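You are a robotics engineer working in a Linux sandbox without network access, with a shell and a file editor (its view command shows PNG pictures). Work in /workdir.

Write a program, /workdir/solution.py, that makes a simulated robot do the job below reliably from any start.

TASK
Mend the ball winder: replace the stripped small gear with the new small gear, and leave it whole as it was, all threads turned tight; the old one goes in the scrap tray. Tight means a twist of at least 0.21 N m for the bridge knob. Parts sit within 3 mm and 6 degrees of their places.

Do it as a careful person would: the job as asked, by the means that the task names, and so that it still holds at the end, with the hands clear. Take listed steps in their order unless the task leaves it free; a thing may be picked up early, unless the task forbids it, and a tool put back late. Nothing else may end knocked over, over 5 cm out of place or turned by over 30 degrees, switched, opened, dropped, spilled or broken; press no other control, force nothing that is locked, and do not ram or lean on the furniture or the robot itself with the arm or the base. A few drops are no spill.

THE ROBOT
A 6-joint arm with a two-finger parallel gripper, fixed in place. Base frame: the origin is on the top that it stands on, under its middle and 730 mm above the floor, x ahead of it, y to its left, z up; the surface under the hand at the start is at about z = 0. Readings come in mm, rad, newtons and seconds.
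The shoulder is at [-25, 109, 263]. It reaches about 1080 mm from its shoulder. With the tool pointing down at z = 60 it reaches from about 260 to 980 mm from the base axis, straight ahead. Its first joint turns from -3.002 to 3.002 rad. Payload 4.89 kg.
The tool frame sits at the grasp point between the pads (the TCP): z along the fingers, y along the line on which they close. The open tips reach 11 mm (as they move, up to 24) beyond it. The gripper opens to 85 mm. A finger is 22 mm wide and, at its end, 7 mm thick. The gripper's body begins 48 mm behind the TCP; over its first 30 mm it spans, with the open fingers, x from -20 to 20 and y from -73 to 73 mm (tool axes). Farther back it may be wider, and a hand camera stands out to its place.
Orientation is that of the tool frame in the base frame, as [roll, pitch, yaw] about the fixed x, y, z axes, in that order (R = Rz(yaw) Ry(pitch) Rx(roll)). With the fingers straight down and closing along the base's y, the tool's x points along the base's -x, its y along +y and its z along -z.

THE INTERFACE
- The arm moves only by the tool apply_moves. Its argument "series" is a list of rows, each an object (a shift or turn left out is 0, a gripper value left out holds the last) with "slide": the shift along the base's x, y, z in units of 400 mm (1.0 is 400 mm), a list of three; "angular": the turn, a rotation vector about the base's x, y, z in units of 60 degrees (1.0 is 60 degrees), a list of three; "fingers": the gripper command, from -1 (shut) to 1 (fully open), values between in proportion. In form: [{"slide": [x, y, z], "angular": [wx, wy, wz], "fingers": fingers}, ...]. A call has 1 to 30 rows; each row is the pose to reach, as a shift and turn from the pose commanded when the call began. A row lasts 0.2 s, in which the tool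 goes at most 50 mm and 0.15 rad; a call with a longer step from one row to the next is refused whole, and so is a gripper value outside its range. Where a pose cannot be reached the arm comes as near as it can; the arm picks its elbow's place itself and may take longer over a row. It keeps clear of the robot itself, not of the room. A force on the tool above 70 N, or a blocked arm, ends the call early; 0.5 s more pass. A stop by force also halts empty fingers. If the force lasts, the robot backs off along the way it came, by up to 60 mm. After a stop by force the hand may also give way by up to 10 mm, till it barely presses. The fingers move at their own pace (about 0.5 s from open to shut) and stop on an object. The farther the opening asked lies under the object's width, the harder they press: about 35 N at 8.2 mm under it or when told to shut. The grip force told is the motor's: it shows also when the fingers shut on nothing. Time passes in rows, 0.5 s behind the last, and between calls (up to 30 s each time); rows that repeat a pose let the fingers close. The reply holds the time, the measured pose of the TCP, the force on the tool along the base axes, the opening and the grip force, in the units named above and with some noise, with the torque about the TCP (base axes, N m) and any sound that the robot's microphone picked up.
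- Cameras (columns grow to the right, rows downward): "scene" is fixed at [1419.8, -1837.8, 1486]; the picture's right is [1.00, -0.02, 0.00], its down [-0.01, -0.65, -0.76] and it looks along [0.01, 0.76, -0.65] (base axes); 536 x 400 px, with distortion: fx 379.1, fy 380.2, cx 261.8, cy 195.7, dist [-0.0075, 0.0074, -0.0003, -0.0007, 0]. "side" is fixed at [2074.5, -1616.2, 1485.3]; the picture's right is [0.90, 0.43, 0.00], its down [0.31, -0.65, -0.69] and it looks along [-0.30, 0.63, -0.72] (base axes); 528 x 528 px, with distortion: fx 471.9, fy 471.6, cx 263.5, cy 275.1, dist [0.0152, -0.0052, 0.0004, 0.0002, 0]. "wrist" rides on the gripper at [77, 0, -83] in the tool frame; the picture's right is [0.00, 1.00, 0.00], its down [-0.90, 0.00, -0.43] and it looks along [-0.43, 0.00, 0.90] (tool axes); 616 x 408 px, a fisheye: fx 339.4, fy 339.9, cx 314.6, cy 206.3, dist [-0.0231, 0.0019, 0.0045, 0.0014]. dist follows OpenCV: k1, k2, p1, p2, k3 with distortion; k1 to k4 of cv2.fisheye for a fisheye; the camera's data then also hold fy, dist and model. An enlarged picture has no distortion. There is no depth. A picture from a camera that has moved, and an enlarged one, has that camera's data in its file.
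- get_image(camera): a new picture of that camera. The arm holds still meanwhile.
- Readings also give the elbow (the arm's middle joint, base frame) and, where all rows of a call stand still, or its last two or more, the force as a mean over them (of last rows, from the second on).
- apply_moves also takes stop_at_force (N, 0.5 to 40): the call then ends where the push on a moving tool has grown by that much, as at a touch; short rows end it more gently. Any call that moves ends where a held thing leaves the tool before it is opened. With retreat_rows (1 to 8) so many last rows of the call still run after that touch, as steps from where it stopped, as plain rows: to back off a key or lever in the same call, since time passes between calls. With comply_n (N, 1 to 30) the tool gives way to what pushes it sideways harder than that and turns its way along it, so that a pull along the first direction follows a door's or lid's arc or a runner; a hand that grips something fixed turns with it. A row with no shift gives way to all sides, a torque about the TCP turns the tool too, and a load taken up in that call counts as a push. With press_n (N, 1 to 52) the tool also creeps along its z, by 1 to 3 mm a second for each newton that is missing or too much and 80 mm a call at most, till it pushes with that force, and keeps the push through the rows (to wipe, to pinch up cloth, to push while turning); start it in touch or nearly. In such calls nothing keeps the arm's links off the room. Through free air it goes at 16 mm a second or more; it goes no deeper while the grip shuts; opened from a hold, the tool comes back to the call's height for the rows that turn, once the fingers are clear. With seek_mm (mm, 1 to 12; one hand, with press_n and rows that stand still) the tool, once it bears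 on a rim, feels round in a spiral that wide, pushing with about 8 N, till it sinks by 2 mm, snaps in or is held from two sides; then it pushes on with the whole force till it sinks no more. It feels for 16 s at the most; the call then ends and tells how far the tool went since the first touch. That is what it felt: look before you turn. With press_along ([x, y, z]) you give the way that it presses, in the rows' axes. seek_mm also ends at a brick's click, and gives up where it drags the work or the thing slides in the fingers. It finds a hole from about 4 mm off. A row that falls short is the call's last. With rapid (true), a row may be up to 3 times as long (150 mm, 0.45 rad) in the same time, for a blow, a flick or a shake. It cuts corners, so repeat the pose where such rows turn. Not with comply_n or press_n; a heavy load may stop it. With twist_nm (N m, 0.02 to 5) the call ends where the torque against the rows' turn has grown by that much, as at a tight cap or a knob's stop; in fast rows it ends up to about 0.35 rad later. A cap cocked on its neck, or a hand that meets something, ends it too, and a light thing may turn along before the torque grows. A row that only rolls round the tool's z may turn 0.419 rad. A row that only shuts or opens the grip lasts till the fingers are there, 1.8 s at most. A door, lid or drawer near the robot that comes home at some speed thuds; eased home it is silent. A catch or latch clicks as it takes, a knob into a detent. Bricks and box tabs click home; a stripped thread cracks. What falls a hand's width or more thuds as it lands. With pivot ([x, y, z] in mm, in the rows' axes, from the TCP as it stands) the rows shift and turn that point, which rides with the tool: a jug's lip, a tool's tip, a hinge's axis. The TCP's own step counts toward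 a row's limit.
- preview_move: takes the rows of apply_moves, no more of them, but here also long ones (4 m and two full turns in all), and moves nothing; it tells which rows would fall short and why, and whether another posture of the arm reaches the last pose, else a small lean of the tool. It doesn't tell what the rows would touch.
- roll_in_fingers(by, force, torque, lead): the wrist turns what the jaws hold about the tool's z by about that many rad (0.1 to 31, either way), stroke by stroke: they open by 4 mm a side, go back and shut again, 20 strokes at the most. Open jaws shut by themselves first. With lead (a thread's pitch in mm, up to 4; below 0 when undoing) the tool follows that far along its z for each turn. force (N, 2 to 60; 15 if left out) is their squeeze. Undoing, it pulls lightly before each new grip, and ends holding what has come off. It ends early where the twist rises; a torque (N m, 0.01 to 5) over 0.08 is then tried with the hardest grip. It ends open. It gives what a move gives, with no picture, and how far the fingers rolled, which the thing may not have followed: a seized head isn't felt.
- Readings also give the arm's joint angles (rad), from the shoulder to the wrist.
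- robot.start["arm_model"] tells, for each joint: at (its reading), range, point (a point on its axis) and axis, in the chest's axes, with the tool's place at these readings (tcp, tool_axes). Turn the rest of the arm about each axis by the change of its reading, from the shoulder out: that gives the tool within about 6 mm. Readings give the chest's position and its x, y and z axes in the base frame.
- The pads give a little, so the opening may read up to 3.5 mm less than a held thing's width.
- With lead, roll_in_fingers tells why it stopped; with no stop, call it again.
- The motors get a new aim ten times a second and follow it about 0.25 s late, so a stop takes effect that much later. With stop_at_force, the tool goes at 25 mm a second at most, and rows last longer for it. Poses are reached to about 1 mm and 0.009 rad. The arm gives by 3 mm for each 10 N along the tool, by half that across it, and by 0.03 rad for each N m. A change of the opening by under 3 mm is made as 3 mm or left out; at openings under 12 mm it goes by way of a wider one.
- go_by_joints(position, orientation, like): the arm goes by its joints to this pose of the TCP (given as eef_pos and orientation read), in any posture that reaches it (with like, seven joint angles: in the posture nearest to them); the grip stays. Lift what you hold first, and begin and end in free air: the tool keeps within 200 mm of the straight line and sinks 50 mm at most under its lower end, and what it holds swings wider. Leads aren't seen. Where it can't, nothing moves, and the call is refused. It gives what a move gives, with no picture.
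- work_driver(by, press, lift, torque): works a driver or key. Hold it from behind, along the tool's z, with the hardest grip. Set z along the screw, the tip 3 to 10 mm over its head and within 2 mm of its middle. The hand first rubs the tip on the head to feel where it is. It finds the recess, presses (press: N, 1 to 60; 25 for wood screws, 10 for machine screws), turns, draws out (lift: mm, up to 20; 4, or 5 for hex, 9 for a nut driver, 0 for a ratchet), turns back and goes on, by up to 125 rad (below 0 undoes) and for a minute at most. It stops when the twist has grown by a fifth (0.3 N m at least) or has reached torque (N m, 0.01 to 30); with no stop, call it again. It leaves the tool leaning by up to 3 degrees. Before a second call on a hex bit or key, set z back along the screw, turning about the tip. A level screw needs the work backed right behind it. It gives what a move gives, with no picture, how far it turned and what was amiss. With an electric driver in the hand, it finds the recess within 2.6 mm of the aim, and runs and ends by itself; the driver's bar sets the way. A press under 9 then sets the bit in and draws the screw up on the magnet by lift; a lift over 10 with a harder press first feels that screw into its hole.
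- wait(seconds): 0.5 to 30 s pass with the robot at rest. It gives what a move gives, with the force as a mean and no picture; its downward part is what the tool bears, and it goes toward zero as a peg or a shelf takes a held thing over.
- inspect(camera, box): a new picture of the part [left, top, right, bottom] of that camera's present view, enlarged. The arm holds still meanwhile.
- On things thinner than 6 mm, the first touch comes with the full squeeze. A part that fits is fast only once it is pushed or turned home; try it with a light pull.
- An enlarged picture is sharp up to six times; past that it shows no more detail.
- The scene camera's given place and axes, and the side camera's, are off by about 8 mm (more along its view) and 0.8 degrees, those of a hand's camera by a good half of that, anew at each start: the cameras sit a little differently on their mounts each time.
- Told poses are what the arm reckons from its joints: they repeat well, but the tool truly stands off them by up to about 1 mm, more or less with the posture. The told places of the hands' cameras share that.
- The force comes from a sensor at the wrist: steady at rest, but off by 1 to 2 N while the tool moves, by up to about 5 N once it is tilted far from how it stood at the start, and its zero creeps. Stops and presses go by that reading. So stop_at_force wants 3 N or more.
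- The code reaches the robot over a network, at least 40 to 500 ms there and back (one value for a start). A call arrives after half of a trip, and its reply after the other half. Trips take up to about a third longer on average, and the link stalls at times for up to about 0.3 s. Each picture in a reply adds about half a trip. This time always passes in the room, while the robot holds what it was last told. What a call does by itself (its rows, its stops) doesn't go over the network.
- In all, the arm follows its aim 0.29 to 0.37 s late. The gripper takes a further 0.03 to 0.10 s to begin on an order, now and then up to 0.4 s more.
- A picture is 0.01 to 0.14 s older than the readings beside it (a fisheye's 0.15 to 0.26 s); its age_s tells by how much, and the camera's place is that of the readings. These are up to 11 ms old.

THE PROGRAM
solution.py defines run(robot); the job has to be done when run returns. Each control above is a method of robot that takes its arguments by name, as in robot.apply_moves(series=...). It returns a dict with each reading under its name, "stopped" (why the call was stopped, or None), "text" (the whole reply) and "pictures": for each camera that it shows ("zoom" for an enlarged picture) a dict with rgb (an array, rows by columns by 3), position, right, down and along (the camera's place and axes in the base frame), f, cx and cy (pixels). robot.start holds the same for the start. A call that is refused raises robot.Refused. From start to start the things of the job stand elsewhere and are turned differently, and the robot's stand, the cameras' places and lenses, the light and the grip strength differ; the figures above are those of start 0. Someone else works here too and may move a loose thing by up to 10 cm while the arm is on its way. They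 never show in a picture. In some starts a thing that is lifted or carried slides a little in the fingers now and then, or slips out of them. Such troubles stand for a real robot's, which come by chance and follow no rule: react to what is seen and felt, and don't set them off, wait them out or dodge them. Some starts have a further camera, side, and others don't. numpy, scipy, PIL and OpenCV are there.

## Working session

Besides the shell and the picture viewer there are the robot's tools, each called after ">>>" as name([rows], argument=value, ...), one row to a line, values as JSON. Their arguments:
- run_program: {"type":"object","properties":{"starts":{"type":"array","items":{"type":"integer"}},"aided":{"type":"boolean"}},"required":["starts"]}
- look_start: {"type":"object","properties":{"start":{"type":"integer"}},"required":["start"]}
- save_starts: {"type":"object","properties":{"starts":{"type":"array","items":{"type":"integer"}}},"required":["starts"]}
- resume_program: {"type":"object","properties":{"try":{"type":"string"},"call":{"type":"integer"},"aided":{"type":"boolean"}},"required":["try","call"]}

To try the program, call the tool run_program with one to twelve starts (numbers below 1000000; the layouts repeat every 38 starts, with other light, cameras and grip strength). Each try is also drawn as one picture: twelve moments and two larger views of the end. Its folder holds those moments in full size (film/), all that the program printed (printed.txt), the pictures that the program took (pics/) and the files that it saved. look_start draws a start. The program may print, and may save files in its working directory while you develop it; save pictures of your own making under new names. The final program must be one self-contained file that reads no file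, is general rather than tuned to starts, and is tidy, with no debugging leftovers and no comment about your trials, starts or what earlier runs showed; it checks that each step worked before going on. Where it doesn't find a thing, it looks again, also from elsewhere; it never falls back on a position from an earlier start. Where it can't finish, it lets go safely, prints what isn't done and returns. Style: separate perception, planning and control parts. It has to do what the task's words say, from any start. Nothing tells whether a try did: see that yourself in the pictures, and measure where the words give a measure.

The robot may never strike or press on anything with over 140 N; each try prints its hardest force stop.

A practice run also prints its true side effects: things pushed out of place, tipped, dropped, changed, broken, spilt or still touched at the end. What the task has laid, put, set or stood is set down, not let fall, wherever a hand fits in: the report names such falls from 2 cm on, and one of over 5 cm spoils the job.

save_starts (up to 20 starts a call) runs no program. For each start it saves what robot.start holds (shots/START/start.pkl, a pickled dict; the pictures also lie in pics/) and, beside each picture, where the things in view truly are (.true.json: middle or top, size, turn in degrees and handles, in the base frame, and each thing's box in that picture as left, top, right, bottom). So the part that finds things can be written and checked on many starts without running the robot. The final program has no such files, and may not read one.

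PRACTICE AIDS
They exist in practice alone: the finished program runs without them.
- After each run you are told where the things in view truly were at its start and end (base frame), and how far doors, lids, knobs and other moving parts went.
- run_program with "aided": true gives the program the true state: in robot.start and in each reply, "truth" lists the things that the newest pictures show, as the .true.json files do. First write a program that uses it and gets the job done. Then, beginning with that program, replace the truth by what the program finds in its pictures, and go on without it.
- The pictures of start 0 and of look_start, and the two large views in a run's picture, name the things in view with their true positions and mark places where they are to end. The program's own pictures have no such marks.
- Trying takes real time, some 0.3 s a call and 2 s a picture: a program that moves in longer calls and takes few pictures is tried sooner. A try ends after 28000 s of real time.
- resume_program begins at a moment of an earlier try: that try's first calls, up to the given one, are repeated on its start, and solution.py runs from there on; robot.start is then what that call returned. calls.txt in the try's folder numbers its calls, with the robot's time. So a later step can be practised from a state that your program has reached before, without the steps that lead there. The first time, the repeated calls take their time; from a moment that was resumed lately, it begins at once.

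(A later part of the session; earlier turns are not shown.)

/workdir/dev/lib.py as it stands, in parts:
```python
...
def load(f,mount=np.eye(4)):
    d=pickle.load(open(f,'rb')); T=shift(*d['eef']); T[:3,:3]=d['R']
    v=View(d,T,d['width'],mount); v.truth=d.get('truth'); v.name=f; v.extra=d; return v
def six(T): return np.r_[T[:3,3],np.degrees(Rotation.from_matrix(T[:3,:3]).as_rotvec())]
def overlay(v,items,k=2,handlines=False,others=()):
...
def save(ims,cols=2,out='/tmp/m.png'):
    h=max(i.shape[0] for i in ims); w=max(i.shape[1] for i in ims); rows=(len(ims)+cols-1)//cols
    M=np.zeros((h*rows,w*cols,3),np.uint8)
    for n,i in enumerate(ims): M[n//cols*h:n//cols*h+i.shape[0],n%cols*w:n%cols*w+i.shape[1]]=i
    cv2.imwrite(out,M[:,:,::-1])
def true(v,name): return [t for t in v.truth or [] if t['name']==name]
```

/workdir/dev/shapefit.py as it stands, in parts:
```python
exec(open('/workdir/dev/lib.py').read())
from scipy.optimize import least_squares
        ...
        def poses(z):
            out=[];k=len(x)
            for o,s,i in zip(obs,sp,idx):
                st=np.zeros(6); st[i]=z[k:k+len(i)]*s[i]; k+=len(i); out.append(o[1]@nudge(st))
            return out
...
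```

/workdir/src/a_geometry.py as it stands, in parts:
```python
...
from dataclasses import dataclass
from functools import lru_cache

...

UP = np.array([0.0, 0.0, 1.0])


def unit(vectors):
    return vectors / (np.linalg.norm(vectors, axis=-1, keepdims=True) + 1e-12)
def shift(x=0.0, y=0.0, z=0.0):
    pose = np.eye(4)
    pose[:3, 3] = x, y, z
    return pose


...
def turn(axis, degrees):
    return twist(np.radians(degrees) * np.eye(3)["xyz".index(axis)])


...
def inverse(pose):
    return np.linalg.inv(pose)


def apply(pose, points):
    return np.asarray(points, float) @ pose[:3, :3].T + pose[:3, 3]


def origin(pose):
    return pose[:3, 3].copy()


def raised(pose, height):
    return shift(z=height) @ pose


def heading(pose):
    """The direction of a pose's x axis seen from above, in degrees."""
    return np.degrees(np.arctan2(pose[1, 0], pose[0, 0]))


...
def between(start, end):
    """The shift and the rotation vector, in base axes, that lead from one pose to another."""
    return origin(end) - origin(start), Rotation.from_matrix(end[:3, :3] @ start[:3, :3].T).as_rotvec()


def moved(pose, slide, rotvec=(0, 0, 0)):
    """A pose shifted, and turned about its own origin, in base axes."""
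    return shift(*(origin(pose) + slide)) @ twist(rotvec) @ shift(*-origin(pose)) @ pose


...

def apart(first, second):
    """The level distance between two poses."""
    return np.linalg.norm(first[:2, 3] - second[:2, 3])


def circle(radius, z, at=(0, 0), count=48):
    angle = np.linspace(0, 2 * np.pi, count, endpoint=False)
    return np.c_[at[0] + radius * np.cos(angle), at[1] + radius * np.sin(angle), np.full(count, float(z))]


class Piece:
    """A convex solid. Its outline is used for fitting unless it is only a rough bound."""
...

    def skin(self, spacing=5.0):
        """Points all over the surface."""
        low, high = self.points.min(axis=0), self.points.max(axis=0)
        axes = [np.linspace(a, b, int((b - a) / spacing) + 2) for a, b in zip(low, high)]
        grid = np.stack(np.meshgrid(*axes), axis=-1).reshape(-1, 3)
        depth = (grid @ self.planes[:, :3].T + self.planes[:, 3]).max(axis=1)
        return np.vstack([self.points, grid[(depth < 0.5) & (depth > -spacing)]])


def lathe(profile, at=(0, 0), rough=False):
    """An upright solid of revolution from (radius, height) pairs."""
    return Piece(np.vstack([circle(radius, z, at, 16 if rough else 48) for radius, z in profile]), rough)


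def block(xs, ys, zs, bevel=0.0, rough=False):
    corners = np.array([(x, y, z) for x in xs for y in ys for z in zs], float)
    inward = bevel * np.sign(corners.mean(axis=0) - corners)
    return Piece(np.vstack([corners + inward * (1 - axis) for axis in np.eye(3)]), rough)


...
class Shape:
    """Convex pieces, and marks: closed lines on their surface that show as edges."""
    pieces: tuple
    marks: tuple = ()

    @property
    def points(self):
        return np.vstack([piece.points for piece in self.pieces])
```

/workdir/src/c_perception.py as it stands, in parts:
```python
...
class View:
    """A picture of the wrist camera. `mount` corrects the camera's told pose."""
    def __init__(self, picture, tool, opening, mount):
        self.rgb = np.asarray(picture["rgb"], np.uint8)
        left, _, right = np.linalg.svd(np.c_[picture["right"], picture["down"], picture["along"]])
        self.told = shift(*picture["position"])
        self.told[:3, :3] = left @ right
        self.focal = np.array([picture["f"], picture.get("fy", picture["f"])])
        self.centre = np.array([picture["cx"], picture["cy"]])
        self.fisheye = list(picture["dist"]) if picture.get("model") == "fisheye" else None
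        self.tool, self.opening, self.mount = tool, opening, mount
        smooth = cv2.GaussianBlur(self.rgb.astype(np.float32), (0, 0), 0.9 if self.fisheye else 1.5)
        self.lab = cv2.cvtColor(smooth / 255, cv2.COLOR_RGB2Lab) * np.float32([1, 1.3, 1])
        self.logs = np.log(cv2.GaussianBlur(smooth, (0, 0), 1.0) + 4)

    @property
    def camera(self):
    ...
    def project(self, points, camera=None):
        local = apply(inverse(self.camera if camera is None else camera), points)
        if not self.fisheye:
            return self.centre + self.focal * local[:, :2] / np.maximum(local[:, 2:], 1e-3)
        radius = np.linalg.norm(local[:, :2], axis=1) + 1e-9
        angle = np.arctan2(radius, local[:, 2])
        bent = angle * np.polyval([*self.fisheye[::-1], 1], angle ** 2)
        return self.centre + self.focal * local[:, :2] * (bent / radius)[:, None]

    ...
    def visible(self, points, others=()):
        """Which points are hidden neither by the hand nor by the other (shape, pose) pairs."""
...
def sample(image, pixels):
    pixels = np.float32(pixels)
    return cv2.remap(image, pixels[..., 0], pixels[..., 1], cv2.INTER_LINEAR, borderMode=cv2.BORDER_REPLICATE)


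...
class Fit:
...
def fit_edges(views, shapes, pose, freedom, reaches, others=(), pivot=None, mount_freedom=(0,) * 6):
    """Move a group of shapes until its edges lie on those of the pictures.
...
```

View /tmp/m.png

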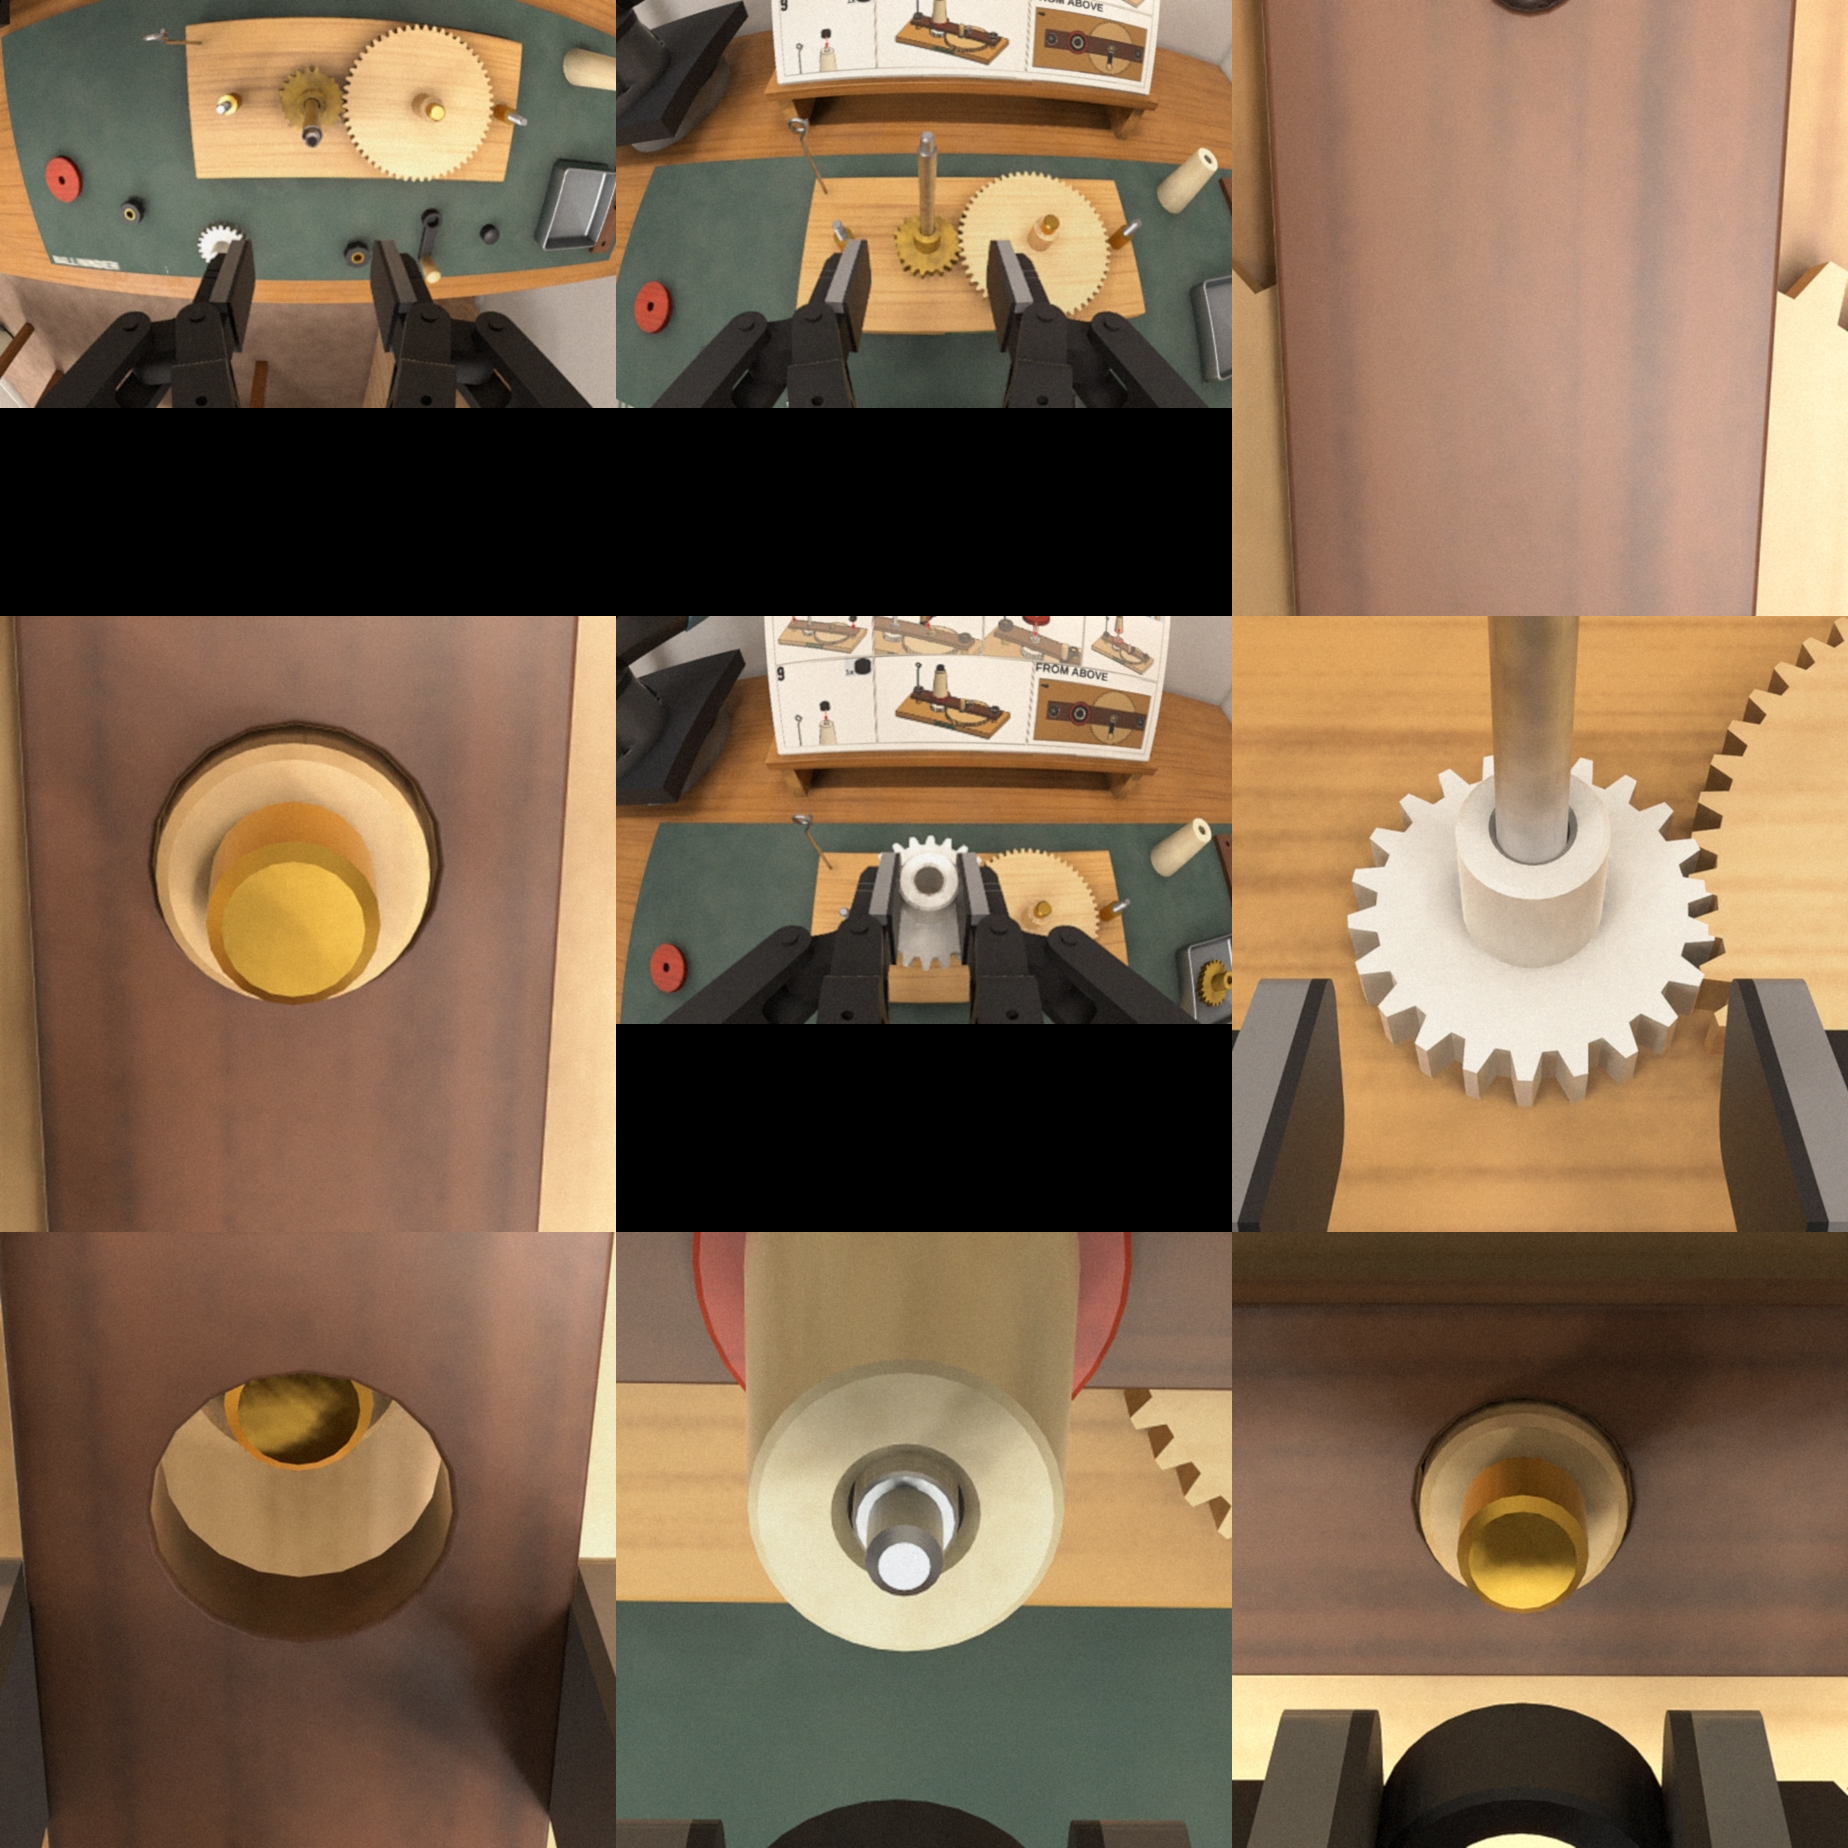

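```bash
cd /workdir; python3 - <<'E'
s=open('src/a_geometry.py').read()
s=s.replace("from functools import lru_cache","from functools import cached_property, lru_cache")
s=s.replace('''UP = np.array([0.0, 0.0, 1.0])
''','''UP = np.array([0.0, 0.0, 1.0])
LEVEL = np.eye(4)
DOWN = np.diag([-1.0, 1.0, -1.0, 1.0])
''')
s=s.replace('''def heading(pose):''','''def facing(azimuth, tilt=0.0):
    """A turn of the tool: straight down, then tilted so that the wrist lies toward the azimuth."""
    return turn("z", azimuth) @ turn("y", tilt) @ DOWN


def heading(pose):''')
s=s.replace('''def apart(first, second):
    """The level distance between two poses."""
    return np.linalg.norm(first[:2, 3] - second[:2, 3])
''','''def distance(first, second):
    return np.linalg.norm(origin(first) - origin(second))


def angle(first, second):
    return np.degrees(np.linalg.norm(between(first, second)[1]))
''')
s=s.replace("    angle = np.linspace(0, 2 * np.pi, count, endpoint=False)\n    return np.c_[at[0] + radius * np.cos(angle), at[1] + radius * np.sin(angle), np.full(count, float(z))]",
"    around = np.linspace(0, 2 * np.pi, count, endpoint=False)\n    return np.c_[at[0] + radius * np.cos(around), at[1] + radius * np.sin(around), np.full(count, float(z))]")
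s=s.replace('''    def skin(self, spacing=5.0):''','''    def skin(self, spacing=6.0):''')
s=s.replace('''    @property
    def points(self):
        return np.vstack([piece.points for piece in self.pieces])
''','''    @cached_property
    def skin(self):
        return np.vstack([piece.skin() for piece in self.pieces])

    @cached_property
    def middle(self):
        return (self.skin.min(axis=0) + self.skin.max(axis=0)) / 2


# Maps of the bench are square arrays over this level grid.
CELL, GRID_REACH = 2.0, 1000.0
GRID = np.stack(np.meshgrid(*[np.arange(-GRID_REACH, GRID_REACH, CELL)] * 2), axis=-1)


def cells(points):
    """The column and row, not rounded, under each point."""
    return (points[..., :2] + GRID_REACH) / CELL


def under(chart, points):
    column, row = np.moveaxis(np.clip(np.rint(cells(points)), 0, len(chart) - 1).astype(int), -1, 0)
    return chart[row, column]


def paint(chart, places, value, margin=0.0):
    """Fill the convex hull of some (column, row) places, grown by a margin in mm."""
    hull = cv2.convexHull(np.int32(np.rint(places * 16)))
    cv2.fillConvexPoly(chart, hull, float(value), shift=4)
    if margin:
        cv2.polylines(chart, [hull], True, float(value), round(2 * margin / CELL), shift=4)

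''')
open('src/a_geometry.py','w').write(s)
E
cat > src/b_shapes.py <<'E'

# ======================================================================================
# The things. Each stands on its own z = 0, round ones about their z axis.
# The winder's x runs from the tall shaft to the wooden gear, its y away from the front.
# ======================================================================================

MAT_TOP = 9.0
TRAY_FLOOR = 4.0
TEETH = 22
THREAD_PITCH = 1.25
SPINDLE_X, LEFT_STUD_X, RIGHT_STUD_X = 95.0, -68.0, 180.0
SHAFT_TIP, SPINDLE_TIP, STUD_TIP = 167.0, 72.0, 69.0
FRONT = -90.0


def fingertip(opening):
    """How far the fingertips stand beyond the TCP."""
    return np.sqrt(57.5 ** 2 - (opening / 2 - 5.7) ** 2) - 33


@lru_cache(maxsize=None)
def hand(opening):
    """The gripper, its camera and the wrist in the tool frame."""
    tip, gap = fingertip(opening), opening / 2
    knuckle = 62 + 0.13 * opening
    pieces = [
        block((-20, 20), (-38, 38), (-103, -48), rough=True),
        lathe([(38, -103), (38, -150), (48, -190), (48, -290)], rough=True),
        block((-53, -31), (-15, 15), (-121, -84), rough=True),
        Piece([(x, y, z) for x, z in ((75, -116), (97, -105), (86, -84), (65, -94), (35, -125), (35, -100))
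               for y in (-14, 14)], rough=True),
    ]
    for side in (-1, 1):
        finger = [(gap, tip), (gap + 7, tip), (gap + 14, tip - 18), (gap + 16, tip - 45), (gap, tip - 45)]
        links = [(gap + 2, tip - 42), (gap + 23, tip - 42), (knuckle, -66), (knuckle, -80), (10, -80), (10, -55)]
        pieces.append(Piece([(x, side * y, z) for y, z in finger for x in (-11.5, 11.5)], rough=True))
        pieces.append(Piece([(x, side * y, z) for y, z in links for x in (-18, 18)], rough=True))
    return Shape(tuple(pieces))


def cog(z):
    """The line round the small gear's teeth."""
    flanks = [(24.56, -5.56), (28.94, -2.22), (28.94, 2.22), (24.56, 5.56)]
    return np.array([apply(turn("z", offset + 360 * tooth / TEETH), (radius, 0, z))
                     for tooth in range(TEETH) for radius, offset in flanks])


def rounded_square(half, radius, z):
    corners = apply(turn("z", 7.5), circle(radius, z, count=24))
    return corners + (half - radius) * np.sign(corners) * [1, 1, 0]


def from_above(height, x=0.0, azimuth=FRONT):
    return shift(x, 0, height) @ facing(azimuth)


def from_the_front(height, width):
    """A slanting grasp that keeps the hand beside the tall shaft; the fingertips' lower edge is at the height."""
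    return shift(0, 1, height) @ facing(FRONT, 55) @ shift(11, 0, -fingertip(width))


@dataclass(frozen=True, eq=False)
class Thing:
    name: str
    shape: Shape
    colour: tuple   # bounds on redness, blueness and brightness; see View.colours
    period: float   # the turn in degrees after which it looks the same; 0 if it is round


@dataclass(frozen=True, eq=False)
class Part(Thing):
    home: np.ndarray    # its pose in the winder
    tips: tuple         # the heights in the winder of the tips of the posts that it goes on
    grasp: np.ndarray   # the tool's pose in the part's frame
    width: float        # between the pads
    joint: str = "slides"   # or "snaps", or "screws"

    @property
    def opening(self):
        return round(self.width + 14)


GREEN = ((-0.2, 0.06), (-0.07, 0.07), (-1.2, 0.5))
BLACK = ((0.09, 0.36), (-0.2, 0.25), (-2.5, 0.12))
WHITE = ((0.06, 0.26), (-0.04, 0.25), (0.15, 1.5))
GREY = ((0.06, 0.22), (0.03, 0.25), (-1.2, 1.5))
CREAM = ((0.17, 0.40), (-0.32, -0.03), (-0.2, 1.2))
YELLOW = ((0.17, 0.50), (-1.5, -0.35), (-0.5, 1.2))
BROWN = ((0.27, 0.62), (-0.28, 0.06), (-0.9, 0.25))
RED = ((0.48, 1.6), (-0.3, 0.15), (-0.9, 0.5))
MIXED = ((0.08, 1.6), (-0.39, 0.25), (-2.5, 1.5))

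WINDER = Thing("winder", Shape((
    block((-109.4, 199.5), (-71.7, 71.7), (8, 25)),
    lathe([(5, 25), (5, 156)]),
    lathe([(3.5, 156), (3.5, SHAFT_TIP)], rough=True),
    lathe([(68, 25), (68, 37)], (SPINDLE_X, 0), rough=True),
    lathe([(11, 37), (11, 60)], (SPINDLE_X, 0), rough=True),
    lathe([(6.4, 61), (6.4, SPINDLE_TIP - 1)], (SPINDLE_X, 0)),
    lathe([(8, 25), (8, 47), (4, STUD_TIP)], (LEFT_STUD_X, 0), rough=True),
    lathe([(8, 25), (8, 47), (4, STUD_TIP)], (RIGHT_STUD_X, 0), rough=True),
    lathe([(3, 25), (3, 105)], (-97.5, 58), rough=True),
    lathe([(12, 105), (12, 128)], (-97.5, 58), rough=True),
)), MIXED, 360)
TRAY = Thing("scrap tray", Shape((Piece(np.vstack([rounded_square(48, 6, 0), rounded_square(54, 6.5, 28)])),)),
             GREY, 90)

CAP = Part("end cap", Shape((lathe([(11, 0), (11, 12), (8, 14.8), (3, 16)]),)),
           BLACK, 0, shift(z=157), (SHAFT_TIP,), from_above(26), 22, "snaps")
CONE = Part("winding cone", Shape((lathe([(21, 0), (22, 1), (15, 83), (14, 84)]),), (circle(5.5, 82.5),)),
            CREAM, 0, shift(z=71), (SHAFT_TIP,), from_above(75), 35)
PLATTER = Part("platter", Shape((lathe([(28, 0), (29, 1), (29, 9), (28, 10)]),), (circle(5.5, 9),)),
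               RED, 0, shift(z=61), (SHAFT_TIP,), from_the_front(1.5, 58), 58)
CRANK = Part("crank", Shape((lathe([(10, 0), (11, 1), (11, 11.7), (10, 12.7)]),
                             block((-6.9, 6.9), (-53.7, -8), (3, 11)),
                             lathe([(6, 11), (8, 44), (5, 49)], (0, -47.7))), (circle(6.9, 11.3),)),
             BLACK, 360, shift(SPINDLE_X, 0, 61), (SPINDLE_TIP,), from_above(26), 22, "snaps")
KNOB_SHAPE = Shape((lathe([(13.5, 0), (13.5, 17)], rough=True),), (circle(13, 18), circle(6.67, 18)))
LEFT_KNOB, RIGHT_KNOB = (
    Part(name, KNOB_SHAPE, BLACK, 0, shift(x, 0, 57), (STUD_TIP,), from_above(30), 26.5, "screws")
    for name, x in (("left bridge knob", LEFT_STUD_X), ("right bridge knob", RIGHT_STUD_X)))
BRIDGE = Part("gear bridge", Shape((block((-84.3, 196.3), (-22, 22), (0, 10), bevel=0.7),),
                                   (circle(11.6, 10), circle(11.6, 10, (SPINDLE_X, 0)),
                                    circle(4.3, 10, (LEFT_STUD_X, 0)), circle(4.3, 10, (RIGHT_STUD_X, 0)))),
              BROWN, 360, shift(z=47), (SHAFT_TIP, SPINDLE_TIP), from_above(23, 75, FRONT - 90), 44)
GEAR_SHAPE = Shape((lathe([(26.5, 0), (26.5, 11.5)], rough=True), lathe([(11, 12), (11, 35), (10, 36)])),
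                   (cog(12), circle(5.17, 35)))
OLD_GEAR, NEW_GEAR = (
    Part(name, GEAR_SHAPE, colour, 360 / TEETH, shift(z=25), (SHAFT_TIP,), from_the_front(14.5, 22), 22)
    for name, colour in (("stripped gear", YELLOW), ("new gear", WHITE)))

COVERING = (CAP, CONE, PLATTER, CRANK, RIGHT_KNOB, LEFT_KNOB, BRIDGE)
# The leaflet's stand behind the mat, as steps in the winder's frame.
BACKDROP = Shape(tuple(block((-190, 290), (near, 380), (0, top), rough=True)
                       for near, top in ((140, 110), (180, 170), (220, 225), (260, 280), (300, 340))))

E
python3 - <<'E'
s=open('/workdir/src/c_perception.py').read()
s=s.replace('''        self.logs = np.log(cv2.GaussianBlur(smooth, (0, 0), 1.0) + 4)

''','''
    @cached_property
    def colours(self):
        """Each pixel's redness, blueness and brightness, as logarithms and measured against the mat."""
        red, green, blue = cv2.split(np.log(cv2.GaussianBlur(np.float32(self.rgb), (0, 0), 1.3) + 4))
        colours = np.dstack([red - green, blue - green, green])
        greenest = colours[..., 0] < np.percentile(colours[..., 0], 4) + 0.04
        return colours - np.median(colours[greenest], axis=0)

''')
s=s.replace('''        angle = np.arctan2(radius, local[:, 2])
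        bent = angle * np.polyval([*self.fisheye[::-1], 1], angle ** 2)''','''        off_axis = np.arctan2(radius, local[:, 2])
        bent = off_axis * np.polyval([*self.fisheye[::-1], 1], off_axis ** 2)''')
open('/workdir/src/c_perception.py','w').write(s)
E
cat > src/d_scene.py <<'E'

class Plan:
    """A picture thrown onto the level of the mat, over the bench's grid."""

    def __init__(self, view):
        self.eye = origin(view.camera)
        points = np.dstack([GRID, np.full(GRID.shape[:2], MAT_TOP)])
        self.colours = sample(view.colours, view.project(points.reshape(-1, 3)).reshape(GRID.shape))
        coarse = points[2::4, 2::4]
        steep = np.linalg.norm(coarse[..., :2] - self.eye[:2], axis=-1) < 1.7 * self.eye[2]
        steep[steep] = view.visible(coarse[steep])
        self.seen = np.kron(steep, np.ones((4, 4), bool))

    def shows(self, colour):
        low, high = np.float32(colour).T
        matching = np.uint8(self.seen & ((self.colours > low) & (self.colours < high)).all(axis=-1))
        return cv2.morphologyEx(matching, cv2.MORPH_OPEN, np.ones((3, 3), np.uint8))

    def throw(self, points, height=MAT_TOP):
        """Where the sight lines through the points come to that height."""
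        return self.eye + (points - self.eye) * (self.eye[2] - height) / np.maximum(self.eye[2] - points[..., 2:], 20)

    def cover(self, solids, pose, evidence, slack=15):
        """Slide some solids till their shadow covers the evidence best; gives the score and the new pose."""
        shadows = [cells(self.throw(apply(pose @ place, piece.points)))
                   for shape, place in solids for piece in shape.pieces]
        corner = np.floor(np.vstack(shadows).min(axis=0)) - 4
        size = (np.vstack(shadows).max(axis=0) - corner + 5).astype(int)
        inside = np.zeros(size[::-1], np.float32)
        for shadow in shadows:
            paint(inside, shadow - corner, 1)
        kernel = 2 * inside - cv2.dilate(inside, np.ones((7, 7), np.uint8))
        window = cv2.getRectSubPix(evidence, (size + 2 * slack).tolist(), (corner + (size - 1) / 2).tolist())
        _, score, _, best = cv2.minMaxLoc(cv2.matchTemplate(window, kernel, cv2.TM_CCORR) / np.abs(kernel).sum())
        nearness = (self.eye[2] - apply(pose, solids[0][0].middle)[2]) / (self.eye[2] - MAT_TOP)
        return score, shift(*(np.array(best) - slack) * CELL * nearness) @ pose


class Scene:
    """What is known of the bench: where the things and the mat are."""

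    def __init__(self):
        self.poses = {}
        self.fixtures = []
        self.mat = np.zeros(GRID.shape[:2], np.uint8)

    def home(self, part):
        return self.poses[WINDER] @ part.home

    def height_on_post(self, part):
        """How far above its home a part is on its post; None if it is elsewhere."""
        if not isinstance(part, Part) or part not in self.poses:
            return None
        *aside, height = origin(inverse(self.home(part)) @ self.poses[part])
        return height if np.hypot(*aside) < 4 and abs(height) < part.tips[0] - part.home[2, 3] + 2 else None

    def is_home(self, part):
        height = self.height_on_post(part)
        return height is not None and abs(height) < 2.0

    def put(self, thing, pose):
        """Note a thing's pose. The winder takes along what is on its posts."""
        if thing is WINDER and WINDER in self.poses:
            for part in [part for part in self.poses if self.height_on_post(part) is not None]:
                self.poses[part] = pose @ inverse(self.poses[WINDER]) @ self.poses[part]
        self.poses[thing] = pose

    def members(self, thing):
        """The things that are seen as one with a thing, each with its pose in that thing's frame."""
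        if thing is not WINDER:
            return {thing: LEVEL}
        parts = [part for part in self.poses if self.is_home(part)] if WINDER in self.poses else COVERING
        return {WINDER: LEVEL} | {part: part.home for part in parts}

    def solids(self, without=()):
        return [(thing.shape, pose) for thing, pose in self.poses.items() if thing not in without] + self.fixtures

    def relief(self, margin=0.0, without=()):
        """A map of the heights of the bench and all on it, each thing widened by the margin."""
        chart = np.float32(self.mat * MAT_TOP if self.mat.any() else self.mat + MAT_TOP)
        pieces = [apply(pose, piece.points) for shape, pose in self.solids(without) for piece in shape.pieces]
        for points in sorted(pieces, key=lambda points: points[:, 2].max()):
            paint(chart, cells(points), points[:, 2].max(), margin)
        return chart

    def map_mat(self, views):
        green = np.max([Plan(view).shows(GREEN) for view in views], axis=0)
        _, labels, stats, _ = cv2.connectedComponentsWithStats(green)
        largest = labels == 1 + stats[1:, cv2.CC_STAT_AREA].argmax()
        paint(self.mat, cv2.findNonZero(np.uint8(largest))[:, 0], 1)


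SURE = 0.5   # the support that a fit needs to count


def refit(views, solids, guess, freedom, others, pivot=None, starts=(LEVEL,)):
    """Fit near a guess, and also farther afield in case the thing has moved."""
    freedom = np.array(freedom, float)
    near = fit_edges(views, solids, guess, np.minimum(freedom, 1.0), (1.5, 1.0), others, pivot)
    if near.support > 0.85:
        return near
    far = max((fit_edges(views, solids, guess @ start, freedom, (7, 3.5, 1.5, 1.0), others, pivot) for start in starts),
              key=lambda fit: fit.support)
    return far if far.support > near.support + 0.04 else near


def sight(views, scene, thing, guess):
    """Fit a thing that lies about where it is guessed to."""
    members = scene.members(thing)
    rocking = 3.0 if thing is CRANK else 0.0
    freedom = (8, 8, 0.5, rocking, 0, min(thing.period, 6))
    starts = [turn("z", third * thing.period / 3) for third in (0, 1, -1)] if 0 < thing.period < 30 else [LEVEL]
    solids = [(member.shape, place) for member, place in members.items()]
    return refit(views, solids, guess, freedom, scene.solids(without=members), starts=starts)


def sight_on_post(views, scene, part, height=0.0):
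    """Fit a part that is taken to be on its post, at about that height above its home."""
    freedom = (0.7, 0.7, 5, 0, 0, min(part.period, 6))
    return refit(views, [(part.shape, LEVEL)], raised(scene.home(part), height), freedom, scene.solids([part]))


def sight_in_hand(views, scene, part, held):
    """Fit a part between the fingers, where it may have slid and turned; poses are in the tool frame."""
    tool = views[0].tool
    freedom = (5, 0.7, 5, 0.5, 8, min(part.period, 4))
    fit = refit(views, [(part.shape, LEVEL)], tool @ held, freedom, (), pivot=tool @ shift(z=15))
    return Fit(inverse(tool) @ fit.pose, fit.support, fit.mount)


def candidates(plan, scene, thing):
    """Poses at which a thing would cover a patch of its colour, the likeliest first."""
    members = scene.members(thing)
    solids = [(member.shape, place) for member, place in members.items()]
    matching = plan.shows(thing.colour)
    evidence = np.float32(plan.seen * (2.0 * matching - 1))
    ground = scene.relief(without=members)
    area = np.prod(np.sort(np.ptp(thing.shape.skin, axis=0))[1:]) / CELL ** 2
    ahead = heading(scene.poses[WINDER]) if WINDER in scene.poses else 0.0
    yaws = ahead + (np.arange(-thing.period / 2, thing.period / 2, 7.5) if thing.period > 30 else np.zeros(1))
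    _, _, stats, centres = cv2.connectedComponentsWithStats(matching)
    found = []
    for blob, centre in zip(stats[1:], centres[1:]):
        if not 0.08 * area < blob[cv2.CC_STAT_AREA] < 6 * area:
            continue
        seen_at = np.r_[centre * CELL - GRID_REACH, MAT_TOP]
        floor = under(ground, seen_at)
        middle = plan.throw(seen_at, floor + thing.shape.middle[2])
        found += [plan.cover(solids, shift(*middle) @ turn("z", yaw) @ shift(*-thing.shape.middle), evidence)
                  for yaw in yaws]
    distinct = []
    for score, pose in sorted(found, key=lambda entry: -entry[0]):
        if score > 0.25 and all(distance(pose, other) > 15 or angle(pose, other) > 20 for other in distinct):
            distinct.append(pose)
    return distinct[:6]


def search(view, scene, thing):
    """Look for a thing anywhere in a picture."""
    rivals = [pose for other, pose in scene.poses.items() if other is not thing and other.colour == thing.colour]
    fits = [sight([view], scene, thing, pose) for pose in candidates(Plan(view), scene, thing)]
    fits = [fit for fit in fits if all(distance(fit.pose, rival) > 15 for rival in rivals)]
    return max(fits, key=lambda fit: fit.support, default=Fit(LEVEL, 0.0, view.mount))


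def calibrate(views, scene):
    """Fit the whole winder and the camera's mount together to pictures from several sides."""
    solids = [(member.shape, place) for member, place in scene.members(WINDER).items()]
    return fit_edges(views, solids, scene.poses[WINDER], (10, 10, 0.5, 0, 0, 3), (10, 6, 3, 1.5, 1.5),
                     mount_freedom=(5, 5, 5, 0.7, 0.7, 0.7))

E
cat > /tmp/v.py <<'E'
exec(open('/workdir/dev/lib.py').read())
ims=[]
for f in sorted(glob.glob('runs/021_start*/v_*look.pkl')):
    v=load(f); sc=Scene(); t=time.time()
    C=candidates(Plan(v),sc,WINDER); t1=time.time()-t
    fits=[sight([v],sc,WINDER,p) for p in C]
    print(f[5:16],true(v,'platter')[0]['centre'],'%.1fs %.1fs'%(t1,time.time()-t),[(six(x.pose)[[0,1,5]].round().tolist(),round(float(x.support),2)) for x in fits])
    best=max(fits,key=lambda x:x.support); sc.put(WINDER,best.pose)
    for p in COVERING: sc.put(p,sc.home(p))
    for th,n in ((NEW_GEAR,'new small gear'),(TRAY,'winder scrap')):
        x=search(v,sc,th); tt=true(v,n)+true(v,'scrap tray')*(th is TRAY)
        print('     ',th.name,six(x.pose)[[0,1,2,5]],round(x.support,2),[(q.get('centre') or q['top'],q['yaw']) for q in tt])
        if x.support>.2: sc.put(th,x.pose)
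    ims.append(overlay(v,sc.solids(),k=1))
save(ims,3)
E
python3 /tmp/v.py
```

```text
021_start1/ [265.0, 430.0, 75.0] 0.4s 1.2s [([263.0, 444.0, 90.0], 0.33), ([263.0, 538.0, -90.0], 0.33), ([276.0, 447.0, 105.0], 0.14), ([277.0, 538.0, -105.0], 0.15), ([244.0, 448.0, 68.0], 0.14), ([242.0, 532.0, -68.0], 0.13)]
      new gear [435.79 160.17   8.99 -87.47] 0.74 [([435.0, 164.0, 27.0], -21.0)]
      scrap tray [287.78 716.98   9.02 -85.7 ] 0.97 [([292.0, 706.0, 13.0], 94.0)]
021_start10 [215.0, 480.0, 75.0] 0.4s 1.3s [([220.0, 480.0, 90.0], 0.69), ([221.0, 567.0, -90.0], 0.47), ([202.0, 479.0, 75.0], 0.19), ([203.0, 570.0, -75.0], 0.15), ([227.0, 572.0, -113.0], 0.17), ([236.0, 481.0, 113.0], 0.18)]
      new gear [261.1  311.26   9.    94.92] 0.72 [([257.0, 310.0, 27.0], 30.0)]
      scrap tray [324.23 809.28   8.95  90.01] 0.73 [([320.0, 820.0, 13.0], 90.0)]
021_start11 [265.0, 380.0, 75.0] 0.4s 1.4s [([273.0, 378.0, 90.0], 0.8), ([273.0, 468.0, -90.0], 0.49), ([284.0, 469.0, -105.0], 0.14), ([286.0, 380.0, 105.0], 0.15), ([250.0, 386.0, 67.0], 0.18), ([252.0, 464.0, -68.0], 0.17)]
      new gear [397.35 427.45   9.   100.43] 0.61 [([389.0, 429.0, 27.0], -47.0)]
      scrap tray [375.62 722.26   8.99  90.08] 0.58 [([370.0, 720.0, 13.0], 90.0)]
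021_start12 [265.0, 430.0, 75.0] 0.3s 1.1s [([271.0, 440.0, 91.0], 0.4), ([270.0, 537.0, -89.0], 0.39), ([254.0, 444.0, 75.0], 0.16), ([283.0, 535.0, -105.0], 0.17), ([283.0, 447.0, 113.0], 0.16), ([247.0, 530.0, -67.0], 0.16)]
      new gear [425.95 206.43   9.    93.03] 0.7 [([415.0, 210.0, 27.0], 42.0)]
      scrap tray [245.57 715.09   9.01  83.41] 0.95 [([244.0, 707.0, 13.0], 173.0)]
021_start13 [265.0, 380.0, 75.0] 0.4s 1.3s [([270.0, 381.0, 90.0], 0.84), ([270.0, 473.0, -90.0], 0.46), ([283.0, 474.0, -105.0], 0.13), ([248.0, 389.0, 67.0], 0.17), ([246.0, 467.0, -67.0], 0.16), ([284.0, 387.0, 112.0], 0.12)]
      new gear [416.34 222.14   9.    83.29] 0.74 [([411.0, 220.0, 27.0], 99.0)]
      scrap tray [372.3  726.81   8.97  90.05] 0.71 [([370.0, 720.0, 13.0], 90.0)]
021_start3/ [265.0, 430.0, 75.0] 0.4s 1.4s [([267.0, 425.0, 90.0], 0.74), ([266.0, 516.0, -90.0], 0.44), ([279.0, 427.0, 105.0], 0.14), ([281.0, 517.0, -105.0], 0.14), ([246.0, 429.0, 68.0], 0.17), ([245.0, 510.0, -68.0], 0.17)]
      new gear [302.09 220.29   9.    84.06] 0.71 [([301.0, 223.0, 27.0], 84.0)]
      scrap tray [369.62 762.12   8.9   90.13] 0.5 [([370.0, 770.0, 13.0], 90.0)]
021_start5/ [265.0, 480.0, 75.0] 0.4s 1.4s [([263.0, 483.0, 90.0], 0.83), ([264.0, 573.0, -90.0], 0.52), ([251.0, 577.0, -75.0], 0.14), ([285.0, 488.0, 113.0], 0.23), ([241.0, 484.0, 67.0], 0.18), ([282.0, 576.0, -112.0], 0.19)]
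      new gear [440.87 337.47   9.    91.43] 0.72 [([442.0, 335.0, 27.0], 58.0)]
      scrap tray [367.2  826.91   8.78  89.9 ] 0.73 [([370.0, 820.0, 13.0], 90.0)]
021_start6/ [265.0, 480.0, 75.0] 0.5s 1.5s [([265.0, 479.0, 90.0], 0.64), ([266.0, 572.0, -90.0], 0.42), ([280.0, 573.0, -105.0], 0.16), ([239.0, 482.0, 67.0], 0.15), ([279.0, 483.0, 112.0], 0.15), ([244.0, 568.0, -68.0], 0.12)]
      new gear [338.82 237.76   9.    94.53] 0.72 [([341.0, 233.0, 27.0], -52.0)]
      scrap tray [370.19 811.26   8.97  89.79] 0.71 [([370.0, 820.0, 13.0], 90.0)]
021_start7/ [265.0, 380.0, 75.0] 0.4s 1.4s [([265.0, 383.0, 90.0], 0.44), ([265.0, 472.0, -90.0], 0.27), ([280.0, 474.0, -105.0], 0.17), ([280.0, 384.0, 105.0], 0.17), ([246.0, 386.0, 67.0], 0.18), ([238.0, 467.0, -67.0], 0.14)]
      new gear [387.81 121.36   8.99  91.83] 0.76 [([391.0, 114.0, 27.0], 60.0)]
      scrap tray [370.47 716.07   8.91  89.93] 0.68 [([370.0, 720.0, 13.0], 90.0)]
021_start9/ [265.0, 430.0, 75.0] 0.4s 1.4s [([269.0, 433.0, 89.0], 0.8), ([270.0, 524.0, -91.0], 0.47), ([248.0, 436.0, 68.0], 0.16), ([284.0, 526.0, -113.0], 0.17), ([284.0, 438.0, 113.0], 0.13), ([250.0, 523.0, -67.0], 0.14)]
      new gear [463.31 260.9    9.    96.47] 0.71 [([460.0, 262.0, 27.0], -84.0)]
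      scrap tray [377.78 775.99   8.82  89.39] 0.68 [([370.0, 770.0, 13.0], 90.0)]
```

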